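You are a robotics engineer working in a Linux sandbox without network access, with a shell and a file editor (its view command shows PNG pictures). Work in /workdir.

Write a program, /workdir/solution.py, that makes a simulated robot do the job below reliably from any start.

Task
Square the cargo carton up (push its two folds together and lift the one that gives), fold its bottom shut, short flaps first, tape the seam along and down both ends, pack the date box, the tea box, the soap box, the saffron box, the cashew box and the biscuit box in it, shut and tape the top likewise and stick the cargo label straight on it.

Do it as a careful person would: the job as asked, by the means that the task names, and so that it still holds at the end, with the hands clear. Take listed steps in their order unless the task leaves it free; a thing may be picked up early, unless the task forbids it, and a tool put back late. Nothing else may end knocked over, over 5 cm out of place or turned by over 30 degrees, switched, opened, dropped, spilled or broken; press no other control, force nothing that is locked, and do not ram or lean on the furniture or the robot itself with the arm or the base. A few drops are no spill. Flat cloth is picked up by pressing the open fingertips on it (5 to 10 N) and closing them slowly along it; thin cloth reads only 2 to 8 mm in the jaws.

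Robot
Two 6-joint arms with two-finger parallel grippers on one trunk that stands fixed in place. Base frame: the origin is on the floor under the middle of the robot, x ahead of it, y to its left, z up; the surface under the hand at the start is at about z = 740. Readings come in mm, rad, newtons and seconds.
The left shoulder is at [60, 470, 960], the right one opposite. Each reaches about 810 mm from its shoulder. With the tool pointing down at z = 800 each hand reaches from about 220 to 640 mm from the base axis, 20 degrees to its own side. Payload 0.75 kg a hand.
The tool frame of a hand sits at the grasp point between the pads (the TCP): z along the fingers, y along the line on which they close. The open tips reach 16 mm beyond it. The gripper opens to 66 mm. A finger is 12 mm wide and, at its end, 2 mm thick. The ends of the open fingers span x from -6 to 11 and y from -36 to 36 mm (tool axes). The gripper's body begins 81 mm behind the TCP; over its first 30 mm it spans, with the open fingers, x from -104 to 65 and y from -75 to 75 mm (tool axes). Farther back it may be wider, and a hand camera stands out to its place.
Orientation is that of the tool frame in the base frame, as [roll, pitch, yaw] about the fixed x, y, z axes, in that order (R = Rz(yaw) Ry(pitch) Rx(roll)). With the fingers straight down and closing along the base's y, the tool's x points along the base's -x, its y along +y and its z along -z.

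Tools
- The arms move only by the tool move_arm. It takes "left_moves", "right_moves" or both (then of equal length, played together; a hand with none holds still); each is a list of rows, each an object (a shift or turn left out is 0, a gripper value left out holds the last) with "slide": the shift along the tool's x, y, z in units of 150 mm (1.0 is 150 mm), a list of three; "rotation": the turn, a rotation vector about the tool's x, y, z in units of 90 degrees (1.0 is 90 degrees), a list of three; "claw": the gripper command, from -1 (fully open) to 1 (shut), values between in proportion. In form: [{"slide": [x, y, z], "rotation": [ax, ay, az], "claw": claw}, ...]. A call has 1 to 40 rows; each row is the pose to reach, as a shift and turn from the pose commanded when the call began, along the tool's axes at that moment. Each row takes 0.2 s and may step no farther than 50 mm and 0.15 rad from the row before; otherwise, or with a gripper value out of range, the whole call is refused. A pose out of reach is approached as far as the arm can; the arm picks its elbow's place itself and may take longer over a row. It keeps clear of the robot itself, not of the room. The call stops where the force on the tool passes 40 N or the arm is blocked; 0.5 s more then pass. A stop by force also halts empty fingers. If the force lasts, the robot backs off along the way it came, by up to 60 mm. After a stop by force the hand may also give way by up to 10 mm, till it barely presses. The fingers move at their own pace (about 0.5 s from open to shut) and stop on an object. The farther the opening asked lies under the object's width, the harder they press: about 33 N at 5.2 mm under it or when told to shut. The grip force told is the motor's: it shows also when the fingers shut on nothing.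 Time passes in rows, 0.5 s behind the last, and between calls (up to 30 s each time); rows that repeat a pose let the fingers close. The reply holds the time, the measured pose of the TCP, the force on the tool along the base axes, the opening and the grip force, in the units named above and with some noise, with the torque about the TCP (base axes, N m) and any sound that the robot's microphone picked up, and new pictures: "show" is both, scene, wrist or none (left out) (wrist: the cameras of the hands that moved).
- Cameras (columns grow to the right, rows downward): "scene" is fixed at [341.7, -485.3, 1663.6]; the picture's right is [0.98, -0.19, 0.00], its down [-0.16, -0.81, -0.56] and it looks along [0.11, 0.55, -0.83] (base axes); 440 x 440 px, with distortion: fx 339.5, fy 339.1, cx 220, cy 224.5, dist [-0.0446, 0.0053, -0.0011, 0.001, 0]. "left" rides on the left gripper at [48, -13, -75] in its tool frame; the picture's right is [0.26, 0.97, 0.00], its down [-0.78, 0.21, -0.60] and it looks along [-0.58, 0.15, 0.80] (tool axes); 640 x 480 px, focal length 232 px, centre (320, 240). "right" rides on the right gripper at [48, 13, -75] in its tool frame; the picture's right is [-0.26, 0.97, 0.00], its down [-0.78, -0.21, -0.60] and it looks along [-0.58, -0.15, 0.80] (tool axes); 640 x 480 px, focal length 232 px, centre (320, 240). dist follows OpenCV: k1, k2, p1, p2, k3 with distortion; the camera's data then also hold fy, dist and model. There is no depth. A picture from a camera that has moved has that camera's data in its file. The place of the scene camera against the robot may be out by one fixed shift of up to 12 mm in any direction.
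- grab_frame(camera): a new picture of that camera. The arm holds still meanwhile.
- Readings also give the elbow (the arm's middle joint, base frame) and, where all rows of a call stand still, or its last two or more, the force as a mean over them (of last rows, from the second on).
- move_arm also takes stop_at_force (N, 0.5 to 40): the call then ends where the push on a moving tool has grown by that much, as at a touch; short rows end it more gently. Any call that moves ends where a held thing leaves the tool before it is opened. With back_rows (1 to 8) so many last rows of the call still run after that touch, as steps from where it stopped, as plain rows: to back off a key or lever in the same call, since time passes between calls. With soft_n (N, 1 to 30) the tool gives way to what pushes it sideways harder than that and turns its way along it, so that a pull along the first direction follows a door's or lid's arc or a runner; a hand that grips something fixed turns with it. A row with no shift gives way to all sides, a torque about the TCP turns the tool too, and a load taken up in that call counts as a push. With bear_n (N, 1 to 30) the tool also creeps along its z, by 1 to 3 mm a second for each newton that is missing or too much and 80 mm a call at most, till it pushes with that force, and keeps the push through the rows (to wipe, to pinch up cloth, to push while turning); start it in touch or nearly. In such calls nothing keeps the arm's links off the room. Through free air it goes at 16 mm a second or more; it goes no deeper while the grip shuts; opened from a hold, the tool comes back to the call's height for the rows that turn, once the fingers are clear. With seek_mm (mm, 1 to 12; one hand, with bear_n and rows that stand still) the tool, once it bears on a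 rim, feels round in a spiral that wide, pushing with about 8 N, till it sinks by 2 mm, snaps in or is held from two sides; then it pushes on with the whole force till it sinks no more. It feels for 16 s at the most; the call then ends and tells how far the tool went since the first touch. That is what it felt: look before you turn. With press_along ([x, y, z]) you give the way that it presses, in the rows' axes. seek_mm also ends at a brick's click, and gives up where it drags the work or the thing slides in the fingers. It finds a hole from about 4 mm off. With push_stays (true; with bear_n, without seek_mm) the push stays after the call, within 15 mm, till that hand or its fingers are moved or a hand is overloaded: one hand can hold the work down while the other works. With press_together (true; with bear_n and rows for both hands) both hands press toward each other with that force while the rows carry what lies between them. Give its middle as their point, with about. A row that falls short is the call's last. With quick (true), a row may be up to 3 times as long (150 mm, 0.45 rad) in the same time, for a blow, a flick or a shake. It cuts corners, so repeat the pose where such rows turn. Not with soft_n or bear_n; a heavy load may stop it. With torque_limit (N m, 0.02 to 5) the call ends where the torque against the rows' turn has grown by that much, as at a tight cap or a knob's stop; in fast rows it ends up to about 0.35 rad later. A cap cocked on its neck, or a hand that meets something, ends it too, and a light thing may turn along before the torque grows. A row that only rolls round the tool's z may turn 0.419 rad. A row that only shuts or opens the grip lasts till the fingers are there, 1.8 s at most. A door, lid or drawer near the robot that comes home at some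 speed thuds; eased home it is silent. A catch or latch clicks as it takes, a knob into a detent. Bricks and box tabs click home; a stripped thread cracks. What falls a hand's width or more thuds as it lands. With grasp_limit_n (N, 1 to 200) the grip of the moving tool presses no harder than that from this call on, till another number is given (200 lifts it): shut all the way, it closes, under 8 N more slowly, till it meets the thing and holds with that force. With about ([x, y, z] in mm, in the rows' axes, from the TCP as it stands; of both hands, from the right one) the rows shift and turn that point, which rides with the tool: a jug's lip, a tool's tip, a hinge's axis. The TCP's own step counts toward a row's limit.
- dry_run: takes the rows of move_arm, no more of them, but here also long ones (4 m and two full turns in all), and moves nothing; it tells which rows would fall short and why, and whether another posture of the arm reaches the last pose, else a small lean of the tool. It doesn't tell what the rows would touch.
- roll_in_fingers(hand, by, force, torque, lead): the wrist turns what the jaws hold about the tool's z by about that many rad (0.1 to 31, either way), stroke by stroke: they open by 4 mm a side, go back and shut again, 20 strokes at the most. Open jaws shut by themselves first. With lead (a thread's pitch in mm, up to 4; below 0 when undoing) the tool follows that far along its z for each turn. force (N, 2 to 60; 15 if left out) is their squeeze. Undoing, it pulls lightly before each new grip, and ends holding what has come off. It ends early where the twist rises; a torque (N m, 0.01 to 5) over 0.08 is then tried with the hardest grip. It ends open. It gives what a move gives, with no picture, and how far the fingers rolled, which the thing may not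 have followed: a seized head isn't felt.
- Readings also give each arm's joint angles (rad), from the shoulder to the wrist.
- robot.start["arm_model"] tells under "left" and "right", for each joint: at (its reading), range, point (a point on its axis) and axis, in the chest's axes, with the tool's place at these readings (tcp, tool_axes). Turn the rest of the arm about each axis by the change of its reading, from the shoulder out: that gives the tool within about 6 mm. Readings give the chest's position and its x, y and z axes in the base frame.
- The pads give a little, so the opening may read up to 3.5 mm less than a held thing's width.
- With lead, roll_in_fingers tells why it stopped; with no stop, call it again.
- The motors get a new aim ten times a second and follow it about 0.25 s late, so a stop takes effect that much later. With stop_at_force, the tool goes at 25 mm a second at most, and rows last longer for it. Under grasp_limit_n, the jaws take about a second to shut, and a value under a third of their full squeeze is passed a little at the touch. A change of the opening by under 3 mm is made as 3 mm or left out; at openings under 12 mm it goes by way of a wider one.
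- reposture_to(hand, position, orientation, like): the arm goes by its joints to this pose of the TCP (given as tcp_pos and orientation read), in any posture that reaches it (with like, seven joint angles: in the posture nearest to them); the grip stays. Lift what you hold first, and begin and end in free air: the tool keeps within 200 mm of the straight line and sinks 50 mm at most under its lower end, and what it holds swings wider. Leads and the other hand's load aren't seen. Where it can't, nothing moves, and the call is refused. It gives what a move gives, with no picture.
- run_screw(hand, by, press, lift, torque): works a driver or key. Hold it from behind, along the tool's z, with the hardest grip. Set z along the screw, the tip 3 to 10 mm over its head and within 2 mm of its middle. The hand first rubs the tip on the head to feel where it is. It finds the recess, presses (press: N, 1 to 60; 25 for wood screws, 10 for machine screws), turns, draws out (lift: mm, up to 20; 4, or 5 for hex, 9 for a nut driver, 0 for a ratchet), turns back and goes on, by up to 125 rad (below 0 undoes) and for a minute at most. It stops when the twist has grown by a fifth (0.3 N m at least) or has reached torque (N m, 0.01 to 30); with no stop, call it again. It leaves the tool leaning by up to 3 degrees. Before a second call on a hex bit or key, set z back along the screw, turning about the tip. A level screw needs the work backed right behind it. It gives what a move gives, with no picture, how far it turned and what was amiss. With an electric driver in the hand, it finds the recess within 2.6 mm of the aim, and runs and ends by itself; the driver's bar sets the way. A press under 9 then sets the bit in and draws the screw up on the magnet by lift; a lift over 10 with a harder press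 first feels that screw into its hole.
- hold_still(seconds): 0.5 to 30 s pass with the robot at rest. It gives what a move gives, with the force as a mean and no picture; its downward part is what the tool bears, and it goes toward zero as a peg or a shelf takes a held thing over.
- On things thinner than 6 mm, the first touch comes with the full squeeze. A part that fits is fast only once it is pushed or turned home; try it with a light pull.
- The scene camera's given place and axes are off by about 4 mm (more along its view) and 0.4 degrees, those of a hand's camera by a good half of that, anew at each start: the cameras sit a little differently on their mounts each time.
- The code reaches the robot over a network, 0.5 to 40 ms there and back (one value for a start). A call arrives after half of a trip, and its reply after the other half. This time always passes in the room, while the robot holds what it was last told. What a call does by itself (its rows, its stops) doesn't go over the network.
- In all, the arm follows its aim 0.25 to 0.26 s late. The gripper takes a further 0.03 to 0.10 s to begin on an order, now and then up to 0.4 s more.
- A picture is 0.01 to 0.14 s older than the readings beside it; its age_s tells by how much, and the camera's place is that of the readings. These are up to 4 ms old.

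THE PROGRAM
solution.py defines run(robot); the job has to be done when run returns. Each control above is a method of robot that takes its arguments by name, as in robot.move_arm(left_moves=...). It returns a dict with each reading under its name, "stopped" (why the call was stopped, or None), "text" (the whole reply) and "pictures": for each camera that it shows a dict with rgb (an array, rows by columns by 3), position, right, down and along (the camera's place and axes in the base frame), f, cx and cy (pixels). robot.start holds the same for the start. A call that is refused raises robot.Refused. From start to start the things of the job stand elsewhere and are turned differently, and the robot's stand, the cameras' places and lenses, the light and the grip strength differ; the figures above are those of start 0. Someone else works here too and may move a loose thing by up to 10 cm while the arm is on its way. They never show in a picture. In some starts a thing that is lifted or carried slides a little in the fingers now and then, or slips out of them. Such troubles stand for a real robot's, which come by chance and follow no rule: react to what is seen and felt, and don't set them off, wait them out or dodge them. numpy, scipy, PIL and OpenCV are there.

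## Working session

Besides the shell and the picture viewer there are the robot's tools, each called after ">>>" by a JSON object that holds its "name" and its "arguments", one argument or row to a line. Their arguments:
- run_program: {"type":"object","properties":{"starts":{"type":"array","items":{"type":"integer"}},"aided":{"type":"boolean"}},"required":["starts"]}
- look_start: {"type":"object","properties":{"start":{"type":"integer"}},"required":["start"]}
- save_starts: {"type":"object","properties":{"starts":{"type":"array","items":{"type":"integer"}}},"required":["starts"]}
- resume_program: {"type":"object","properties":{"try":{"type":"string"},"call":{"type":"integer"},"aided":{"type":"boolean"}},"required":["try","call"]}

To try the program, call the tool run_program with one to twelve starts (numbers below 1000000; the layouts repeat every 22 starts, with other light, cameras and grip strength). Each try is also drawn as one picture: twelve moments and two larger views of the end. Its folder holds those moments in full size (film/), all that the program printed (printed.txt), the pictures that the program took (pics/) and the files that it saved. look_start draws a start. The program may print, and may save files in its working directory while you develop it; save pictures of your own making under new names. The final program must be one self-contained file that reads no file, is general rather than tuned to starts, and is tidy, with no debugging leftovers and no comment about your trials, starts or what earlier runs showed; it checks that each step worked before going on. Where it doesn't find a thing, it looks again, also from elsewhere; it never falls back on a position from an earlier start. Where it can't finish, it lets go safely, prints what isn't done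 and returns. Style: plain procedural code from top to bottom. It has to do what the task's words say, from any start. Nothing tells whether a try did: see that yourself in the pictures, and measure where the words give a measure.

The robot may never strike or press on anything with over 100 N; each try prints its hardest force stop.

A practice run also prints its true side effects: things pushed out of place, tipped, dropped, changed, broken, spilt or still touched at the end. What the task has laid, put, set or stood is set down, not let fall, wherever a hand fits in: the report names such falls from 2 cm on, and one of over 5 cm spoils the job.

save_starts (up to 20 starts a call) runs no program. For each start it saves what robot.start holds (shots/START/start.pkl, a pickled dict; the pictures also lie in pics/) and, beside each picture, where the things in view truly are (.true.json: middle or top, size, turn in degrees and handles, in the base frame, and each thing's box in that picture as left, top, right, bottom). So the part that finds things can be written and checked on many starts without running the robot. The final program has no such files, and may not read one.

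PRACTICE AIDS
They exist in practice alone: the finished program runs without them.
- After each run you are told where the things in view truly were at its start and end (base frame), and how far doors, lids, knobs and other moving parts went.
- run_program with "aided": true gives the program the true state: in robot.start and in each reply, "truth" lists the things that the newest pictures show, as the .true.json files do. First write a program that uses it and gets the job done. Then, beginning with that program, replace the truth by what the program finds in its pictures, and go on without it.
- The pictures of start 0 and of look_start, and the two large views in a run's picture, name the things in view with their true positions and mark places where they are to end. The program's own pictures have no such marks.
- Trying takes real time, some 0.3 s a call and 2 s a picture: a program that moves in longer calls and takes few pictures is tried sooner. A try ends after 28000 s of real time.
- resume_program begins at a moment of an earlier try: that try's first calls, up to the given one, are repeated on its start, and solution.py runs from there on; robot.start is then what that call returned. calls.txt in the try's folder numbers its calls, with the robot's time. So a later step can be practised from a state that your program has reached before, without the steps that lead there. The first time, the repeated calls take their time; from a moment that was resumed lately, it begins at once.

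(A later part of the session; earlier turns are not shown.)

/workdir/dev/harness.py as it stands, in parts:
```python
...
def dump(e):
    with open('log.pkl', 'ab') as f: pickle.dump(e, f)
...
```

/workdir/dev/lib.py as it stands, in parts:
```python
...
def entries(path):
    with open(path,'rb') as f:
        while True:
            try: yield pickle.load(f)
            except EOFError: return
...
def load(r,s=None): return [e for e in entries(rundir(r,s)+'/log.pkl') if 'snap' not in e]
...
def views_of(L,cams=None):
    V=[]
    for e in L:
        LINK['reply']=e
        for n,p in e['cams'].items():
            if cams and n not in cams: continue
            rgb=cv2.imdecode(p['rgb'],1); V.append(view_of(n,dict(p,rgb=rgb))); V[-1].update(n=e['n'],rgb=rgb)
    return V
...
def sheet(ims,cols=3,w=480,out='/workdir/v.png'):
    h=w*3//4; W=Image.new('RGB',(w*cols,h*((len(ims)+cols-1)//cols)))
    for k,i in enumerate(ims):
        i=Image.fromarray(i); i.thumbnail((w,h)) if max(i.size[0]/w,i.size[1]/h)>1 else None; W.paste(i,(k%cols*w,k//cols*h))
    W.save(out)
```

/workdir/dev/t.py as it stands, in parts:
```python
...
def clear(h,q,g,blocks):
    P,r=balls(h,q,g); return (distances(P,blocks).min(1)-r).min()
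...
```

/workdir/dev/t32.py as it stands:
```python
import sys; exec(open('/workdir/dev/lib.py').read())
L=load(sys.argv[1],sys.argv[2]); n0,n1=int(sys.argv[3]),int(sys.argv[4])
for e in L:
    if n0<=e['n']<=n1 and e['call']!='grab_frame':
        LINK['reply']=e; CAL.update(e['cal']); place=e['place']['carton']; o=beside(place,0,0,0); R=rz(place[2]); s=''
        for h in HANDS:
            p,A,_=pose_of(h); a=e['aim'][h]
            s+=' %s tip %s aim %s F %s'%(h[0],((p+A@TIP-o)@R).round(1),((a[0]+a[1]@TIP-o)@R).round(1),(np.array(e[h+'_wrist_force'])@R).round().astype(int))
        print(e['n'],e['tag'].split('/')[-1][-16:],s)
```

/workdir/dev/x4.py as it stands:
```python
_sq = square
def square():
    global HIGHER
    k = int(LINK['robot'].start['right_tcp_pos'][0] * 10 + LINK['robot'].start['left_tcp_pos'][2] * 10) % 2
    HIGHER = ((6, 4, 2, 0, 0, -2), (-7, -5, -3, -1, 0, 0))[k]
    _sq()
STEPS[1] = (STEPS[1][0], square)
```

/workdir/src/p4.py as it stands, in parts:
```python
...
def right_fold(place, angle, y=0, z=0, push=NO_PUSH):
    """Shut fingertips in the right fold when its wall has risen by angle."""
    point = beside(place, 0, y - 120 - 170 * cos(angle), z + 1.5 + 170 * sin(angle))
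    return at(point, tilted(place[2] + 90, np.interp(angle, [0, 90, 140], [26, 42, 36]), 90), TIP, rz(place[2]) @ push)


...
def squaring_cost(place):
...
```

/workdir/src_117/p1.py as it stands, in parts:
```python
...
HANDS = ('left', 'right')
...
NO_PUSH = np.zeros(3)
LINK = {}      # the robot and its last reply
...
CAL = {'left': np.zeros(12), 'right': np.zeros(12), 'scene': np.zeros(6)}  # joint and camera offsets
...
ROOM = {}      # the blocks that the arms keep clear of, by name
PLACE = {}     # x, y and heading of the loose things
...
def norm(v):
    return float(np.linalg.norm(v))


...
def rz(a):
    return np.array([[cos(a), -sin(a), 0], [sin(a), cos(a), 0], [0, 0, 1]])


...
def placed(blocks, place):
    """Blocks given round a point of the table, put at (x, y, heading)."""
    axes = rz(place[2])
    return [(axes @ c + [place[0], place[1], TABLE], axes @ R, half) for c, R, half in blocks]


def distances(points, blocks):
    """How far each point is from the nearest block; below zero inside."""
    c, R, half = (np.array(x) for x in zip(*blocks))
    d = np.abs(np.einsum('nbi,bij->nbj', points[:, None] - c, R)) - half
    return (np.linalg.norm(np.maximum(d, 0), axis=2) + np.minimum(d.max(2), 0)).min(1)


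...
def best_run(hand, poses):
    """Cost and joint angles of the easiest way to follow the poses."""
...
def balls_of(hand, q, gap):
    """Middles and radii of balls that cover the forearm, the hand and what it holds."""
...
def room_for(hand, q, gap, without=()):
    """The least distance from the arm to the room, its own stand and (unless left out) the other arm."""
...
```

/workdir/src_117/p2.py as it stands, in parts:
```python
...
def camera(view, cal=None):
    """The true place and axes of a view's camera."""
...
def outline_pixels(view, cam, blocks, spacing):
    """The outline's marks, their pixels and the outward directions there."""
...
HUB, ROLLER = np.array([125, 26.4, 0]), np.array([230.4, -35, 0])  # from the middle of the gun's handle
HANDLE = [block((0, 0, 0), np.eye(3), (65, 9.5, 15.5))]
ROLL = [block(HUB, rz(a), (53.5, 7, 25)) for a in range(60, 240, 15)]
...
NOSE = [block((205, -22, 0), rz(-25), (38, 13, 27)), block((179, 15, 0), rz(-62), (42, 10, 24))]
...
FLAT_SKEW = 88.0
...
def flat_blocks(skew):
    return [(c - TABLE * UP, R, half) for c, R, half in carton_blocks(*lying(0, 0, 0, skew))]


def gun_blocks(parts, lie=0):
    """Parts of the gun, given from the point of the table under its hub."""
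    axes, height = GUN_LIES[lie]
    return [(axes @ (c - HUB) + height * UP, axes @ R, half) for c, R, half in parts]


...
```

>>> {"name": "resume_program", "arguments": {
  "try": "119_start103",
  "call": 52,
  "aided": true
}}

```text
start 103: the program ran to its end; ended at 201 s after 35 calls; force stops 0; side effects: none; picture: runs/120_start103/film.png
truly, at the start (base frame, mm): cargo carton middle [370.0, 135.0, 742.0], turned -90.0 degrees; date box middle [543.0, 393.0, 758.0], turned -116.0 degrees; cargo carton inside top [325.0, 135.0, 828.0], turned -90.0 degrees; tea box middle [430.0, 392.0, 760.0], turned 12.0 degrees; soap box middle [392.0, 303.0, 755.0], turned -179.0 degrees; saffron box middle [273.0, 359.0, 751.0], turned 15.0 degrees; cashew box middle [484.0, 522.0, 759.0], turned -122.0 degrees; biscuit box middle [263.0, 542.0, 757.0], turned -77.0 degrees; cargo label middle [270.0, -265.0, 815.0], turned -90.0 degrees; cargo carton back bottom flap middle [276.0, -35.0, 752.0], turned to 0.0 degrees (shut 90.0, open 0.0); cargo carton back wall middle [370.0, -35.0, 752.0], turned to 178.0 degrees (shut 90.0, open 0.0); cargo carton front bottom flap middle [276.0, 135.0, 742.0], turned to 0.0 degrees (shut 90.0, open 0.0); cargo carton left bottom flap middle [280.0, 170.0, 749.0], turned to 0.0 degrees (shut 90.0, open 0.0); cargo carton left wall middle [370.0, 170.0, 749.0], turned to 2.0 degrees (shut 90.0, open 0.0); cargo carton back top flap middle [464.0, -35.0, 752.0], turned to 0.0 degrees (shut 90.0, open 0.0); cargo carton front top flap middle [464.0, 135.0, 742.0], turned to 0.0 degrees (shut 90.0, open 0.0)
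truly, at the end (base frame, mm): cargo carton middle [476.0, 9.0, 742.0], turned -90.0 degrees; date box middle [543.0, 393.0, 758.0], turned -116.0 degrees; tea box middle [430.0, 392.0, 760.0], turned 12.0 degrees; soap box middle [392.0, 303.0, 755.0], turned -179.0 degrees; saffron box middle [273.0, 359.0, 751.0], turned 15.0 degrees; cashew box middle [484.0, 522.0, 759.0], turned -122.0 degrees; biscuit box middle [263.0, 542.0, 757.0], turned -77.0 degrees; cargo label middle [270.0, -265.0, 815.0], turned -90.0 degrees; cargo carton right wall middle [476.0, -109.0, 829.0], turned to 92.2 degrees (shut 90.0, open 0.0); cargo carton right top flap middle [566.0, -109.0, 829.0], turned to -0.0 degrees (shut 90.0, open 0.0); cargo carton right bottom flap middle [386.0, -109.0, 829.0], turned to -0.0 degrees (shut 90.0, open 0.0); cargo carton back wall middle [476.0, 16.0, 915.0], turned to 87.8 degrees (shut 90.0, open 0.0); cargo carton left wall middle [476.0, 134.0, 829.0], turned to 92.2 degrees (shut 90.0, open 0.0); cargo carton back top flap middle [570.0, 16.0, 915.0], turned to 0.0 degrees (shut 90.0, open 0.0); cargo carton back bottom flap middle [382.0, 16.0, 915.0], turned to 0.0 degrees (shut 90.0, open 0.0); cargo carton left top flap middle [566.0, 134.0, 829.0], turned to 0.0 degrees (shut 90.0, open 0.0)
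truly, parts that move: cargo carton back bottom flap turns from 90 (shut) to 0 (open) degrees: 0 at the start, 0 to 0 on the way, 0 at the end; cargo carton back wall turns from 90 (shut) to 0 (open) degrees: 178 at the start, 45 to 178 on the way, 87.8 at the end; cargo carton front bottom flap turns from 90 (shut) to 0 (open) degrees: 0 at the start, 0 to 0.1 on the way, 0.1 at the end; cargo carton left bottom flap turns from 90 (shut) to 0 (open) degrees: 0 at the start, 0 to 0 on the way, 0 at the end; cargo carton left wall turns from 90 (shut) to 0 (open) degrees: 2 at the start, 2 to 135 on the way, 92.2 at the end; cargo carton back top flap turns from 90 (shut) to 0 (open) degrees: 0 at the start, 0 to 0 on the way, 0 at the end; cargo carton front top flap turns from 90 (shut) to 0 (open) degrees: 0 at the start, 0 to 0 on the way, 0 at the end; cargo carton left top flap turns from 90 (shut) to 0 (open) degrees: 0 at the start, 0 to 0 on the way, 0 at the end
```

```bash
cd /workdir; cut -c1-190 runs/120_start103/out.txt; python dev/t32.py 120 103 70 77; cat > dev/t35.py <<'EOF'
import sys; exec(open('/workdir/dev/lib.py').read())
L=load(sys.argv[1],sys.argv[2]); ims=[]
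for e in L:
    if e['n'] in map(int,sys.argv[3:]):
        CAL.update(e['cal']); v=views_of([e],['right'])[0]; im=v['rgb'].copy()
        for u in outline_pixels(v,camera(v),placed(flat_blocks(FLAT_SKEW),e['place']['carton']),4)[1]:
            if abs(u).max()<3000: cv2.circle(im,(int(u[0]),int(u[1])),1,(255,255,0),-1)
        im=cv2.resize(im[60:300,160:480],None,fx=1.5,fy=1.5); cv2.putText(im,str(e['n']),(5,22),0,0.7,(255,255,255),2); ims.append(im)
sheet(ims,3,480)
EOF
python dev/t35.py 120 103 73 74 75
```

```text
52 == square 122 s
52 drag carton [368.5 136.1   0.4] [480. 130.   0.]
64 locate carton lie 0 [478.  130.4   0.2] off 2 err [109.5  -5.7   0.2] calls 0
64 attempt 0
69 see open_tube [480.8  45.1 746.3] 91 skew 88 [] moved 3 err [ 3.   4.  -0.2] -0.1 true wall [2.0] tilt 0 
71 table left -2.1
73 table right -2.0
76 gives True radius 171 cargo carton [479.0, 130.0, 743.0] y-90 t0 (0 ago) [132.4, 47.6, 47.6]
87 see open_tube [475.2  17.5 828.3] 92 skew -4 [] moved 87 err [ 0.9  2.1 -0.2] 1.6 true wall [92.2] tilt 0 
87 == stand 201 s
87 == end 201 s, cpu 8
70 table_under:1182  l tip [ -1.1 130.7   8.3] aim [ -0. 128.   8.] F [0 0 3] r tip [  -4.4 -313.    58.4] aim [  -5.3 -311.5   57.4] F [ 3  1 -2]
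71 table_under:1183  l tip [ -1.4 126.6  -2.1] aim [ -0. 128.   0.] F [0 1 5] r tip [  -4.5 -313.2   58.5] aim [  -5.3 -311.5   57.4] F [ 3  2 -2]
72 table_under:1182  l tip [ -1.4 126.6  -2.2] aim [ -0. 128.   0.] F [0 0 6] r tip [  -0.6 -307.5    7. ] aim [  -0. -306.    8.] F [-3 -2  2]
73 table_under:1183  l tip [ -1.4 126.6  -2.2] aim [ -0. 128.   0.] F [2 1 6] r tip [  -1.6 -304.5   -2. ] aim [  -0. -306.    0.] F [2 1 7]
74 open_tube:1206  l tip [ -1.4 126.6  -2.2] aim [ -0. 128.   0.] F [0 1 8] r tip [  -2.5 -302.4    9.6] aim [  -0.  -305.9    9.5] F [ 2  2 -2]
75 open_tube:1207  l tip [ -1.4 126.6  -2.2] aim [ -0. 128.   0.] F [1 1 7] r tip [  -1.  -298.9    5.6] aim [  -0.  -299.9    5.5] F [-3 -3  1]
76 open_tube:1222  l tip [  1.3 125.9  -0.4] aim [ -0.  128.   -2.1] F [ 2  5 -2] r tip [  -0.7 -234.6  125. ] aim [  -0.  -238.2  121.7] F [ 1 -6  1]
77 open_tube:1228  l tip [ -4.3 114.4  50.6] aim [ -0.  121.5  52. ] F [ 2  0 -4] r tip [  -0.7 -132.8  171.2] aim [  -0.  -135.8  170.6] F [-5 -5  4]
```

View /workdir/v.png

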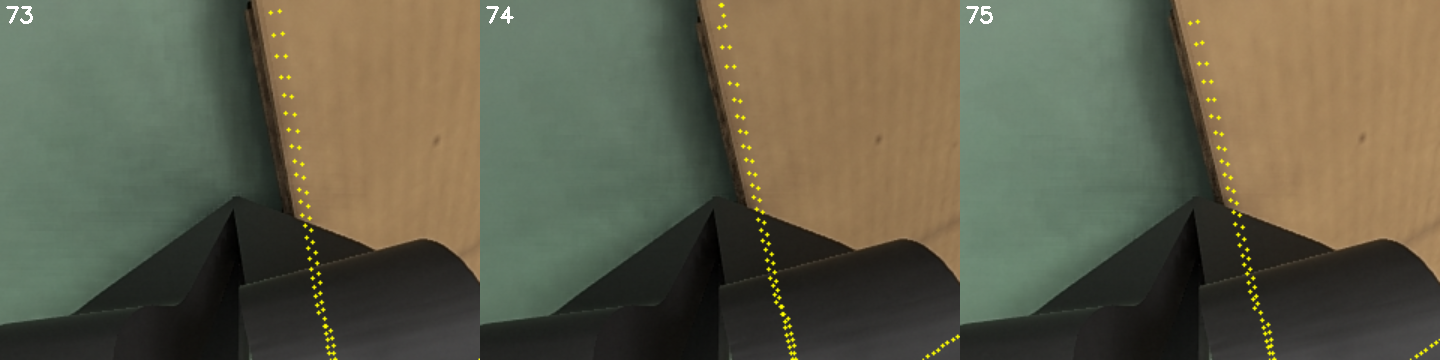

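```bash
cd /workdir; cat > dev/t36.py <<'EOF'
import sys; exec(open('/workdir/dev/lib.py').read())
RAIL=np.array([(x,y,z) for x in (-20,-10,0,10,20) for y in (-77,-60,60,77) for z in (-81,-95,-110)],float)
LUMP=np.array([(x,y,z) for x in (-115,-85,-50) for y in (-22,22) for z in (-85,-130)]+[(x,y,z) for x in (38,65) for y in (0,26) for z in (-68,-100)],float)
out=[]
for f in sorted(glob.glob('/workdir/runs/1*/log.pkl')):
    S=None;T={};P=None
    for e in entries(f):
        if e.get('snap')=='square': S=e
        elif 'snap' not in e and 'table_under' in e['tag']: P=e['place']['carton']; break
    if S is None or P is None: continue
    for k,v in S['state'].items(): globals()[k].clear(); globals()[k].update(v)
    LINK['reply']=S['reply']; t=S['H']['truth'].get('red tape gun')
    if not t: continue
    true=np.r_[(np.array(t['handles'][0])+rz(t['yaw'])@HUB-S['H']['gauge'])[:2],t['yaw']]
    p,R,_=right_fold(P,0,-16,-1.5); pts=p+np.vstack([RAIL,LUMP])@R.T
    real=distances(pts,placed(gun_blocks(HANDLE+ROLL+NOSE),true)).min(); feeder=distances(pts,ROOM['label']).min()
    q=best_run('right',[(p,R,NO_PUSH)])[1][0]; mid,rad=balls_of('right',q,0); model=(distances(mid,ROOM['gun'])-rad).min()
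    out.append((f.split('/')[-2],real,model,feeder,*(PLACE['gun']-true),*P,*true[:2])); pickle.dump(S,open('/workdir/dev/cache/sq_%s.pkl'%out[-1][0],'wb'))
A=np.array([o[1:] for o in out]); print(len(A),'gun err mean',A[:,3:6].mean(0),'sd',A[:,3:6].std(0),'feeder min',np.percentile(A[:,2],[0,10,50]))
for o in sorted(out,key=lambda o:o[1])[:14]: print(o[0],np.array(o[1:]))
print([np.array(o[1:]) for o in out if o[0]=='119_start207'])
EOF
python dev/t36.py; sed -n '/^def distances/,/^def need/p;/^def cheapest/,/^# ---/p' src/p1.py; grep -n "^ROLL\|^NOSE" src/p2.py
```

```text
76 gun err mean [1.8 4.  0.1] sd [4.6 1.7 0.6] feeder min [ 0.5  7.3 27.1]
111_start192 [  -0.6    3.1   38.4    1.4    5.6    1.1  482.3   88.5    2.1  553.  -350.4]
119_start103 [  -0.6    1.4   60.4   10.4    5.1    0.7  482.6  126.3    0.2  518.2 -337.2]
120_start103 [  -0.6    3.2   61.4   10.4    5.1    0.7  479.5  130.1    0.9  518.2 -337.2]
111_start191 [   2.5    8.9   43.5    5.9    4.8    0.4  480.7  127.4   -2.2  519.1 -336.7]
109_start182 [   3.3    6.2   47.6    2.6    5.5    1.2  460.4  130.2    1.2  520.4 -336.1]
106_start78 [   6.6    8.3   14.4   -7.3    4.    -1.   460.8   63.7    0.9  536.7 -390.9]
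104_start138 [  10.8   16.3   34.2    3.6    5.3   -0.5  461.5  127.3   -0.6  522.2 -338.9]
119_start114 [  11.    14.6   20.4   -0.3    6.3    0.5  478.8  106.6    1.3  567.2 -341.3]
104_start147 [  11.7   10.3   75.4    8.8    4.6    0.7  499.9  147.5   -0.4  519.6 -337.5]
108_start168 [  11.8   12.2   34.7   -3.6    2.    -0.1  530.   135.2  -11.2  535.7 -287. ]
111_start194 [  12.1   10.5   48.9   -2.5    2.7    0.4  483.1  127.8    0.2  513.  -358.3]
104_start146 [  12.6   13.6   30.8   -0.8    4.8   -0.1  527.6  131.5  -11.3  533.4 -288.5]
111_start190 [  13.    13.3   31.3   -2.2    3.3   -0.2  527.8  133.4  -11.4  533.  -287.1]
108_start158 [  13.2   17.7   18.     0.7    5.5    0.2  483.1  106.     0.4  567.5 -341.9]
[array([  19.8,   25.8,   13.3,    6.8,    3.7,   -0. ,  472.7,  129. ,   11.1,  623.6, -333.5])]
def distances(points, blocks):
    """How far each point is from the nearest block; below zero inside."""
    c, R, half = (np.array(x) for x in zip(*blocks))
    d = np.abs(np.einsum('nbi,bij->nbj', points[:, None] - c, R)) - half
    return (np.linalg.norm(np.maximum(d, 0), axis=2) + np.minimum(d.max(2), 0)).min(1)


def need(condition, trouble):
def cheapest(places, near, cost, scale):
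    """The place for which its cost and its distance from near, counted in scales, are least together."""
    best = (np.inf, near)
    for place in sorted(places, key=lambda place: norm(place - near)):
        if norm(place - near) / scale < best[0]:
            best = min(best, (cost(place) + norm(place - near) / scale, place), key=lambda x: x[0])
    return best[1]


# ---------------------------------------------------------------- the arms' kinematics
248:ROLL = [block(HUB, rz(a), (53.5, 7, 25)) for a in range(60, 240, 15)]
250:NOSE = [block((205, -22, 0), rz(-25), (38, 13, 27)), block((179, 15, 0), rz(-62), (42, 10, 24))]
```

```bash
cd /workdir; cat > dev/t37.py <<'EOF'
import sys; exec(open('/workdir/dev/lib.py').read())
src=open('/workdir/dev/t36.py').read(); exec(src[src.index('RAIL='):src.index('out=[]')])
out=[]
for f in sorted(glob.glob('/workdir/dev/cache/sq_*.pkl'))[int(sys.argv[1])::2]:
    S=pickle.load(open(f,'rb'))
    for k,v in S['state'].items(): globals()[k].clear(); globals()[k].update(v)
    LINK['reply']=S['reply']; t=S['H']['truth'].get('red tape gun')
    true=np.r_[(np.array(t['handles'][0])+rz(t['yaw'])@HUB-S['H']['gauge'])[:2],t['yaw']]
    start=PLACE['carton']; places=[start]+[np.array([x,y,a],float) for x in range(420,541,20) for y in range(50,171,20) for a in (-12,0,12)]
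    rows=[]
    for P in places:
        c=squaring_cost(P)
        if c>60: continue
        pose=right_fold(P,0,-16,-1.5); p,R,_=pose; pts=p+np.vstack([RAIL,LUMP])@R.T
        q=best_run('right',[pose])[1][0]; mid,rad=balls_of('right',q,0)
        rows.append((c,norm(P-start)/40,room_for('right',q,0,('carton','table')+HANDS),(distances(mid,ROOM['gun'])-rad).min(),distances(pts,placed(gun_blocks(HANDLE+ROLL+NOSE),true)).min(),distances(pts,ROOM['label']).min(),*P))
    out.append((f.split('sq_')[1][:-4],np.array(rows)))
pickle.dump(out,open('/tmp/sq%s.pkl'%sys.argv[1],'wb'))
EOF
time (python dev/t37.py 0 & python dev/t37.py 1; wait); python - <<'EOF'
import pickle,numpy as np
np.set_printoptions(precision=1,suppress=True,linewidth=200)
O=sorted(pickle.load(open('/tmp/sq0.pkl','rb'))+pickle.load(open('/tmp/sq1.pkl','rb')),key=lambda o:o[0])
def pick(f): return np.array([A[np.argmin(A[:,0]+A[:,1]+f(A))] for _,A in O])
old=pick(lambda A:0)
for name,f in (('old',lambda A:0),('all20x1',lambda A:np.maximum(0,20-A[:,2])),('all20x2',lambda A:2*np.maximum(0,20-A[:,2])),('gun22x1',lambda A:np.maximum(0,22-A[:,3])),('gun22x2',lambda A:2*np.maximum(0,22-A[:,3])),('all24x1',lambda A:np.maximum(0,24-A[:,2]))):
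    N=pick(f); ch=np.abs(N[:,6:]-old[:,6:]).max(1)>0
    print(name,'changed',ch.sum(),'gun',np.percentile(N[:,4],[0,3,10]),'feeder',np.percentile(N[:,5],[0,3,10]),'cost',np.percentile(N[:,0],[50,90,100]),'x',N[:,6].min(),N[:,6].max(),'y',N[:,7].min(),N[:,7].max())
N=pick(lambda A:np.maximum(0,20-A[:,2]))
for (n,_),a,b in zip(O,old,N):
    if np.abs(a-b).max()>0 and (b[0]>a[0]+0.5 or min(a[4],b[4])<10): print(n,a[[0,2,4,5,6,7,8]],b[[0,2,4,5,6,7,8]])
EOF
```

```text
Traceback (most recent call last):
  File "/workdir/dev/t37.py", line 15, in <module>
    q=best_run('right',[pose])[1][0]; mid,rad=balls_of('right',q,0)
      ~~~~~~~~~~~~~~~~~~~~~~~~~~~^^^
TypeError: 'NoneType' object is not subscriptable
Traceback (most recent call last):
  File "/workdir/dev/t37.py", line 15, in <module>
    q=best_run('right',[pose])[1][0]; mid,rad=balls_of('right',q,0)
      ~~~~~~~~~~~~~~~~~~~~~~~~~~~^^^
TypeError: 'NoneType' object is not subscriptable

real	0m6.189s
user	0m10.136s
sys	0m0.132s
Traceback (most recent call last):
  File "<stdin>", line 3, in <module>
FileNotFoundError: [Errno 2] No such file or directory: '/tmp/sq0.pkl'
```

```bash
cd /workdir; ls; ls src dev | head -120; cat dev/b.sh; wc -l src/*.py
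```

```text
__pycache__
dev
m1.png
m2.png
pics
runs
shots
solution.py
src
src_085
src_088
src_089
src_091
src_095
src_099
src_100
src_104
src_105
src_106
src_107
src_109
src_117
start0
v.png
v2.png
dev:
b.sh
cache
cal.pkl
cal_free.pkl
camerr.py
chk.py
dr.py
drstubs.py
dry.py
e1.py
e10.py
e11.py
e12.py
e13.py
e14.py
e15.py
e16.py
e17.py
e18.py
e19.py
e2.py
e20.py
e21.py
e22.py
e23.py
e24.py
e25.py
e26.py
e27.py
e28.py
e29.py
e3.py
e30.py
e31.py
e32.py
e33.py
e34.py
e35.py
e36.py
e37.py
e38.py
e39.py
e4.py
e40.py
e41.py
e42.py
e43.py
e44.py
e45.py
e46.py
e47.py
e48.py
e49.py
e5.py
e50.py
e6.py
e7.py
e8.py
e9.py
ends.py
fr.py
fr2.py
fx.py
fx2.py
fx3.py
fx4.py
g.py
gun.py
guneval.py
gunmask.py
gunset.py
gunshow.py
harness.py
kin.py
layouts.pkl
layouts.py
lib.py
lib0.py
margin.py
mid.py
mk.sh
mont.py
mot.py
mot_old.py
o.sh
o2.sh
off.py
probes.py
s.sh
steps.py
sub.py
surveyeval.py
t.py
t10.py
t11.py
t12.py
t13.py
t14.py
t15.py
t16.py
t17.py
t18.py
t19.py
t2.py
t20.py
t21.py
t22.py
t23.py
t3.py
t30.py
t31.py
t32.py
t33.py
t34.py
t35.py
t36.py
t37.py
t4.py
t5.py
#!/bin/bash
# usage: b.sh 'SHOW={..};RESUME=(..);STOP=..' [extra files] : builds the dev solution
cd /workdir; o="$1"; shift
{ cat src/p?.py; cat dev/harness.py; echo "SHOW={};RESUME=None;STOP=None;EXP={}"; [ -f dev/probes.py ] && cat dev/probes.py; echo "$o"; for f in "$@"; do cat $f; done; } > solution.py
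python3 -m py_compile solution.py
  507 src/p1.py
  367 src/p2.py
  209 src/p3.py
  237 src/p4.py
  140 src/p5.py
  280 src/p6.py
  195 src/p7.py
  121 src/p8.py
   36 src/p9.py
 2092 total
```

```bash
cd /workdir; cat src/p4.py; cat dev/t37.py; cat dev/x4.py
```

```text
# ---------------------------------------------------------------- squaring the carton and standing it up

ON_FLAPS, ON_BOTTOM = TABLE + 136.8, TABLE + 52.5   # the height of the carton's middle
WORK_PLACE, PACK_PLACE = (399, -40, 146), (398, 10, 90)
HIGHER = (0, 0, -2, -4, 2, -6, -1, -3)              # how much higher the right fold is pushed, attempt by attempt


def drag(name, goal, spots, force, gap=66, rise=0):
    """Slide a thing over the table; spots tells where the fingertips press on it or, with no force, push at it as they rise."""
    start = PLACE[name]

    def press(hand, slant, share, lift=0, push=0):
        way = beside(start, *spots[hand]) - SHOULDER[hand]
        place = start + (goal - start) * share
        axes = tilted(atan2(way[1], way[0]) + (place[2] - start[2]) / 2 + slant[1], slant[0])
        pull = unit(beside(goal, *spots[hand]) - beside(start, *spots[hand])) * min(share, 0.4)
        return at(beside(place, *spots[hand]) + (lift + rise * share) * UP, axes, TIP, push * (pull - UP))

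    def cost(hand, slant):
        poses = [press(hand, slant, 0, 50)] + [press(hand, slant, share) for share in (0, 0.25, 0.5, 0.75, 1)]
        off_pads = 2 * max(0, slant[0] - 35) if name in BOXES else max(0, slant[0] - 52) / 2
        return slant[0] / 50 + off_pads + abs(slant[1]) / 10 + lack_of_room(hand, poses, gap, (name, 'table'))

    choices = [(tilt, swing) for tilt in range(10, 71, 5) for swing in (0, -20, 20)]
    slants = {hand: min(choices, key=lambda slant: cost(hand, slant)) for hand in spots}

    def station(*where):
        return {hand: press(hand, slants[hand], *where) for hand in spots}

    if not come_over(name, {hand: [station(0, 50)[hand], station(0)[hand], station(1)[hand]] for hand in spots}, gap, 25):
        return
    start = PLACE[name]
    if name not in BOXES:
        glide_both([station(0, 12)], free=True)
    elif not feel_to('left', station(0, 4)['left'], 15, free=True):
        return draw_back('left')
    glide_both([station(0), station(0, 0, force)], step=5)
    glide_both([station(0.5, 0, force), station(1, 0, force), station(1), station(1, 12)], step=8)
    glide_both([station(1, 70)], step=20, free=True)
    note_place(name, goal)
    locate(name, list(spots)[-1], shoot('scene', *spots))


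def better_place(name, near, cost, turns):
    """The place, not far from near and with a clear way from there, at which a thing costs least to take."""
    def total(goal):
        swing = abs(goal[2] - near[2])
        way = [(near + (goal - near) * [share, share, 0], 4) for share in (0.3, 0.6, 1)]
        way += [(np.r_[goal[:2], angle], 20) for angle in np.linspace(goal[2], near[2], math.ceil(swing / 25), endpoint=False)]
        return cost(goal) + swing / 10 + 2 * sum(crowding(blocks_of(name, place), wanted, name) for place, wanted in way)

    return cheapest([near + [x, y, angle] for x in range(-200, 101, 20) for y in range(-120, 121, 20) for angle in turns], near, total, 25)


def left_fold(place, y, z, push=NO_PUSH, tilt=28):
    """Shut fingertips beside the lying carton's left fold."""
    return at(beside(place, 0, 125 + y, z), tilted(place[2] - 90, tilt, -90), TIP, rz(place[2]) @ push)


def right_fold(place, angle, y=0, z=0, push=NO_PUSH):
    """Shut fingertips in the right fold when its wall has risen by angle."""
    point = beside(place, 0, y - 120 - 170 * cos(angle), z + 1.5 + 170 * sin(angle))
    return at(point, tilted(place[2] + 90, np.interp(angle, [0, 90, 140], [26, 42, 36]), 90), TIP, rz(place[2]) @ push)


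def pinch(middle, axes, skew, back=0):
    """The left hand's hold on the long bottom flap of side 3."""
    return at(middle + axes @ (side_of(skew, 3)[0] + 112 * UP), axes @ frame((-sin(18), 0, -cos(18)), (1, 0, 0)), (2, 0, back))


def in_the_middle(place):
    """Where the open carton gets to when it is pushed sideways to the middle of the table."""
    return np.r_[beside(place, 0, min(0, 10 - place[1]), 0)[:2], place[2]]


def squaring_cost(place):
    middle = in_the_middle(place)
    arc = [right_fold(place, 0, -16), right_fold(place, 45), right_fold(place, 88), right_fold(middle, 88), right_fold(middle, 138)]
    cost = crowding(placed(flat_blocks(FLAT_SKEW), place), 10) + crowding(placed(flat_blocks(-45), middle), 10)
    cost += lack_of_room('left', [left_fold(place, 3, 0), left_fold(place, -15, 52, tilt=50)], 0, ('carton', 'table'))
    cost += lack_of_room('right', arc, 0, ('carton', 'table'))
    return cost + lack_of_room('left', [pinch(*lying(*middle, 0), back) for back in (60, 0)], 36, ('carton',), 16)


def make_room():
    """Slide the flat carton to where both folds can be got at and it can be opened past square."""
    for _ in range(3):
        start = PLACE['carton']
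        places = [start] + [np.array([x, y, a], float) for x in range(420, 541, 20) for y in range(50, 171, 20) for a in (-12, 0, 12)]
        costs = [squaring_cost(place) + norm(place - start) / 40 for place in places]
        goal = places[int(np.argmin(costs))]
        if costs[0] < min(costs) + 3 or norm(goal - start) < 8:
            return
        drag('carton', goal, {'left': (0, 60, 9), 'right': (0, -210, 13)}, 6)


def table_under(hand, pose):
    """Press on the table at a pose and tell by how much the hand's height reads too high there."""
    glide(hand, moved(pose, 8 * UP), step=10, free=True)
    glide(hand, pose, pose[:2] + (-5 * UP,), step=3)
    return pose_of(hand)[0][2] - pose[0][2]


def fold_gives(place):
    """Whether the fingertips are where the two folds must be if the right wall has turned about its foot."""
    left, right = (point + axes @ TIP for point, axes, _ in map(pose_of, HANDS))
    return abs(norm(right - left + 245 * rz(place[2])[:, 1]) - 170) < 10


def open_tube(higher):
    """Push the folds together till the right one gives, lift it and fold the carton over past square."""
    place, start = PLACE['carton'], max(2, 90 - CARTON['skew'])
    flat = start < 8
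    arc = [right_fold(place, a) for a in np.linspace(start, 88, 5)] + [right_fold(in_the_middle(place), a) for a in (88, 113, 138)]
    travel('left', left_fold(place, 3, 50), left_fold(place, 3, 0), left_fold(in_the_middle(place), 0, 52, tilt=50), gap=0)
    travel('right', right_fold(place, start, -22, 50), *arc, gap=0)
    see_carton(lies=True)
    if norm(PLACE['carton'] - place) > 8:
        return
    place = PLACE['carton']
    low = table_under('left', left_fold(place, 3, 0))
    high = higher + (table_under('right', right_fold(place, 0, -16, -1.5)) if flat else 0)
    glide('right', right_fold(place, start, -16, high + 4 * flat), step=4)
    glide('right', right_fold(place, start, -10, high), step=3, free=True)
    place = np.r_[beside(place, 0, 4, 0)[:2], place[2]]

    def squeeze(angle, force):
        way = unit([0, 240 + 170 * cos(angle), -170 * sin(angle)])
        return {'left': left_fold(place, -1, low, -force * way - 3 * UP),
                'right': right_fold(place, angle, -2, high * max(0, 1 - angle / 30), force * way)}

    def prop(angle, down):
        return {'left': left_fold(place, -2 - 52 * cos(angle) / sin(angle), 52, (0, -3, 0), 50),
                'right': right_fold(place, angle, -2, push=(0, 3, -down))}

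    def rising(*steps):
        return [squeeze(angle, force) for angle, force in steps if angle >= start]

    glide_both(rising((start, 0), (2, 0), (2, 6), (2, 14), (8, 18), (14, 18), (20, 15), (30, 12), (45, 8)), step=5)
    if flat and not fold_gives(place):
        glide_both([squeeze(angle, 6) for angle in (30, 18, 7)], step=6)
        glide_both([{'left': left_fold(place, y, z + 8), 'right': right_fold(place, 7, -y - 14, z)} for y, z in ((8, 0), (16, 50))], step=6)
        see_carton(lies=True)
        return
    glide_both([*rising((60, 6), (68, 5)), prop(74, 3), prop(84, 3)], step=5)
    place = in_the_middle(place)
    glide_both([prop(84, 3), prop(96, 8)], step=8)
    glide_both([{'left': left_fold(place, 40, 70, tilt=50), 'right': right_fold(place, 100, push=-8 * UP)}], step=6)
    glide('left', left_fold(place, 90, 150), left_fold(place, 205, 200), step=20, free=True)
    glide('right', *[right_fold(place, angle, push=-np.interp(angle, [100, 125], [8, 3]) * UP) for angle in range(102, 139, 6)], step=6)
    wait(6)
    glide('right', *[right_fold(place, angle, z=(138 - angle) / 4) for angle in range(130, 79, -10)], step=8)
    glide('right', right_fold(place, 80, -50, 70), step=20, free=True)
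    PLACE['carton'] = place
    note_carton(skew=5)
    see_carton(lies=True)


def square():
    for higher in HIGHER:
        if CARTON.get('skew', FLAT_SKEW) > 82:
            make_room()
            note_carton(**dict(zip(('middle', 'axes', 'skew'), lying(*PLACE['carton'], FLAT_SKEW))), upper=(0,) * 4, lower=(0,) * 4)
        open_tube(higher)
        if abs(CARTON['skew']) < 15:
            return
    need(False, 'the carton does not stay open')


def find_fallen_carton():
    """See whether the carton has come to lie or to stand, and where."""
    park('left')
    views = shoot('scene') + look('left', CARTON['middle'] + [-80, 180, 330], CARTON['middle'])
    on_side = find(views, flat_blocks(5), ('brown',), 0.14, card_in_room, range(-80, 81, 5))
    on_flaps = find(views, carton_blocks((ON_FLAPS - TABLE) * UP, np.eye(3), 5), ('brown',), 0.14, card_in_room, range(55, 235, 5))
    place = PLACE['carton'] = max(on_side, on_flaps, key=lambda x: x[0])[1]
    note_carton(middle=np.r_[place[:2], ON_FLAPS], axes=rz(place[2]), skew=5)
    see_carton(lies=on_side[0] > on_flaps[0])


def carry_by_flap(goal, lift):
    """Take the open carton by a flap and stand it at goal with its bottom up."""
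    skew = CARTON['skew']
    start, end = at(CARTON['middle'], CARTON['axes']), at(np.r_[goal[:2], ON_FLAPS], rz(goal[2]))
    way = [between(moved(start, lift * UP), moved(end, min(lift, 55) * UP), k / 8) for k in range(9)]
    poses = [pinch(*pose[:2], skew) for pose in [start] + way + [end]]
    hover = pinch(*start[:2], skew, 60)
    travel('left', hover, *poses, gap=36)
    see_carton(lies=start[1][2, 2] < 0.5)
    if norm(CARTON['middle'] - start[0]) > 15:
        return
    poses[0] = pinch(CARTON['middle'], CARTON['axes'], CARTON['skew'])
    settle('left')
    glide('left', poses[0])
    grip('left', 0)
    if gap_of('left') < 0.4:
        grip('left', 36)
        glide('left', hover)
        return
    ARM['left']['taken'] = poses[0]
    carry('left', [(0, 0, 0, 1)], 1.3, (0, -87, 112))
    held = glide('left', *poses[1:-1], step=10) and glide('left', moved(poses[-1], 10 * UP), step=8)
    carry('left')
    if held:
        glide('left', moved(poses[-1], -2 * UP), step=4)
    grip('left', 36)
    glide('left', moved(aim_of('left'), -60 * aim_of('left')[1][:, 2]), free=True)
    note_carton(middle=end[0], axes=end[1])
    if held:
        see_carton()
    else:
        find_fallen_carton()


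def off_from(goal):
    """How far the carton is from a place; a degree counts as 3 mm."""
    return norm(np.r_[CARTON['middle'][:2] - goal[:2], 3 * wrap(heading(CARTON['axes']) - goal[2])])


def free_place(x, y, angle):
    """The place near x, y at which the standing carton keeps clear of the other things."""
    places = [np.array([x + dx, y + dy, angle], float) for dx in (0, -10, 10, 20) for dy in range(-40, 61, 10)]
    return min(places, key=lambda place: norm(place - [x, y, angle]) / 4
               + crowding(carton_blocks(np.r_[place[:2], ON_FLAPS], rz(angle), 0), 22))


def stand_up():
    goal = free_place(*WORK_PLACE)
    park('right')
    for _ in range(5):
        stands = CARTON['axes'][2, 2] > 0.5
        if stands and off_from(goal) < 16:
            return
        carry_by_flap(goal, 15 if stands else 90)
    need(False, 'the carton does not stand where it can be worked on')


import sys; exec(open('/workdir/dev/lib.py').read())
src=open('/workdir/dev/t36.py').read(); exec(src[src.index('RAIL='):src.index('out=[]')])
out=[]
for f in sorted(glob.glob('/workdir/dev/cache/sq_*.pkl'))[int(sys.argv[1])::2]:
    S=pickle.load(open(f,'rb'))
    for k,v in S['state'].items(): globals()[k].clear(); globals()[k].update(v)
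    LINK['reply']=S['reply']; t=S['H']['truth'].get('red tape gun')
    true=np.r_[(np.array(t['handles'][0])+rz(t['yaw'])@HUB-S['H']['gauge'])[:2],t['yaw']]
    start=PLACE['carton']; places=[start]+[np.array([x,y,a],float) for x in range(420,541,20) for y in range(50,171,20) for a in (-12,0,12)]
    rows=[]
    for P in places:
        c=squaring_cost(P)
        if c>60: continue
        pose=right_fold(P,0,-16,-1.5); p,R,_=pose; pts=p+np.vstack([RAIL,LUMP])@R.T
        q=best_run('right',[pose])[1][0]; mid,rad=balls_of('right',q,0)
        rows.append((c,norm(P-start)/40,room_for('right',q,0,('carton','table')+HANDS),(distances(mid,ROOM['gun'])-rad).min(),distances(pts,placed(gun_blocks(HANDLE+ROLL+NOSE),true)).min(),distances(pts,ROOM['label']).min(),*P))
    out.append((f.split('sq_')[1][:-4],np.array(rows)))
pickle.dump(out,open('/tmp/sq%s.pkl'%sys.argv[1],'wb'))
_sq = square
def square():
    global HIGHER
    k = int(LINK['robot'].start['right_tcp_pos'][0] * 10 + LINK['robot'].start['left_tcp_pos'][2] * 10) % 2
    HIGHER = ((6, 4, 2, 0, 0, -2), (-7, -5, -3, -1, 0, 0))[k]
    _sq()
STEPS[1] = (STEPS[1][0], square)
```

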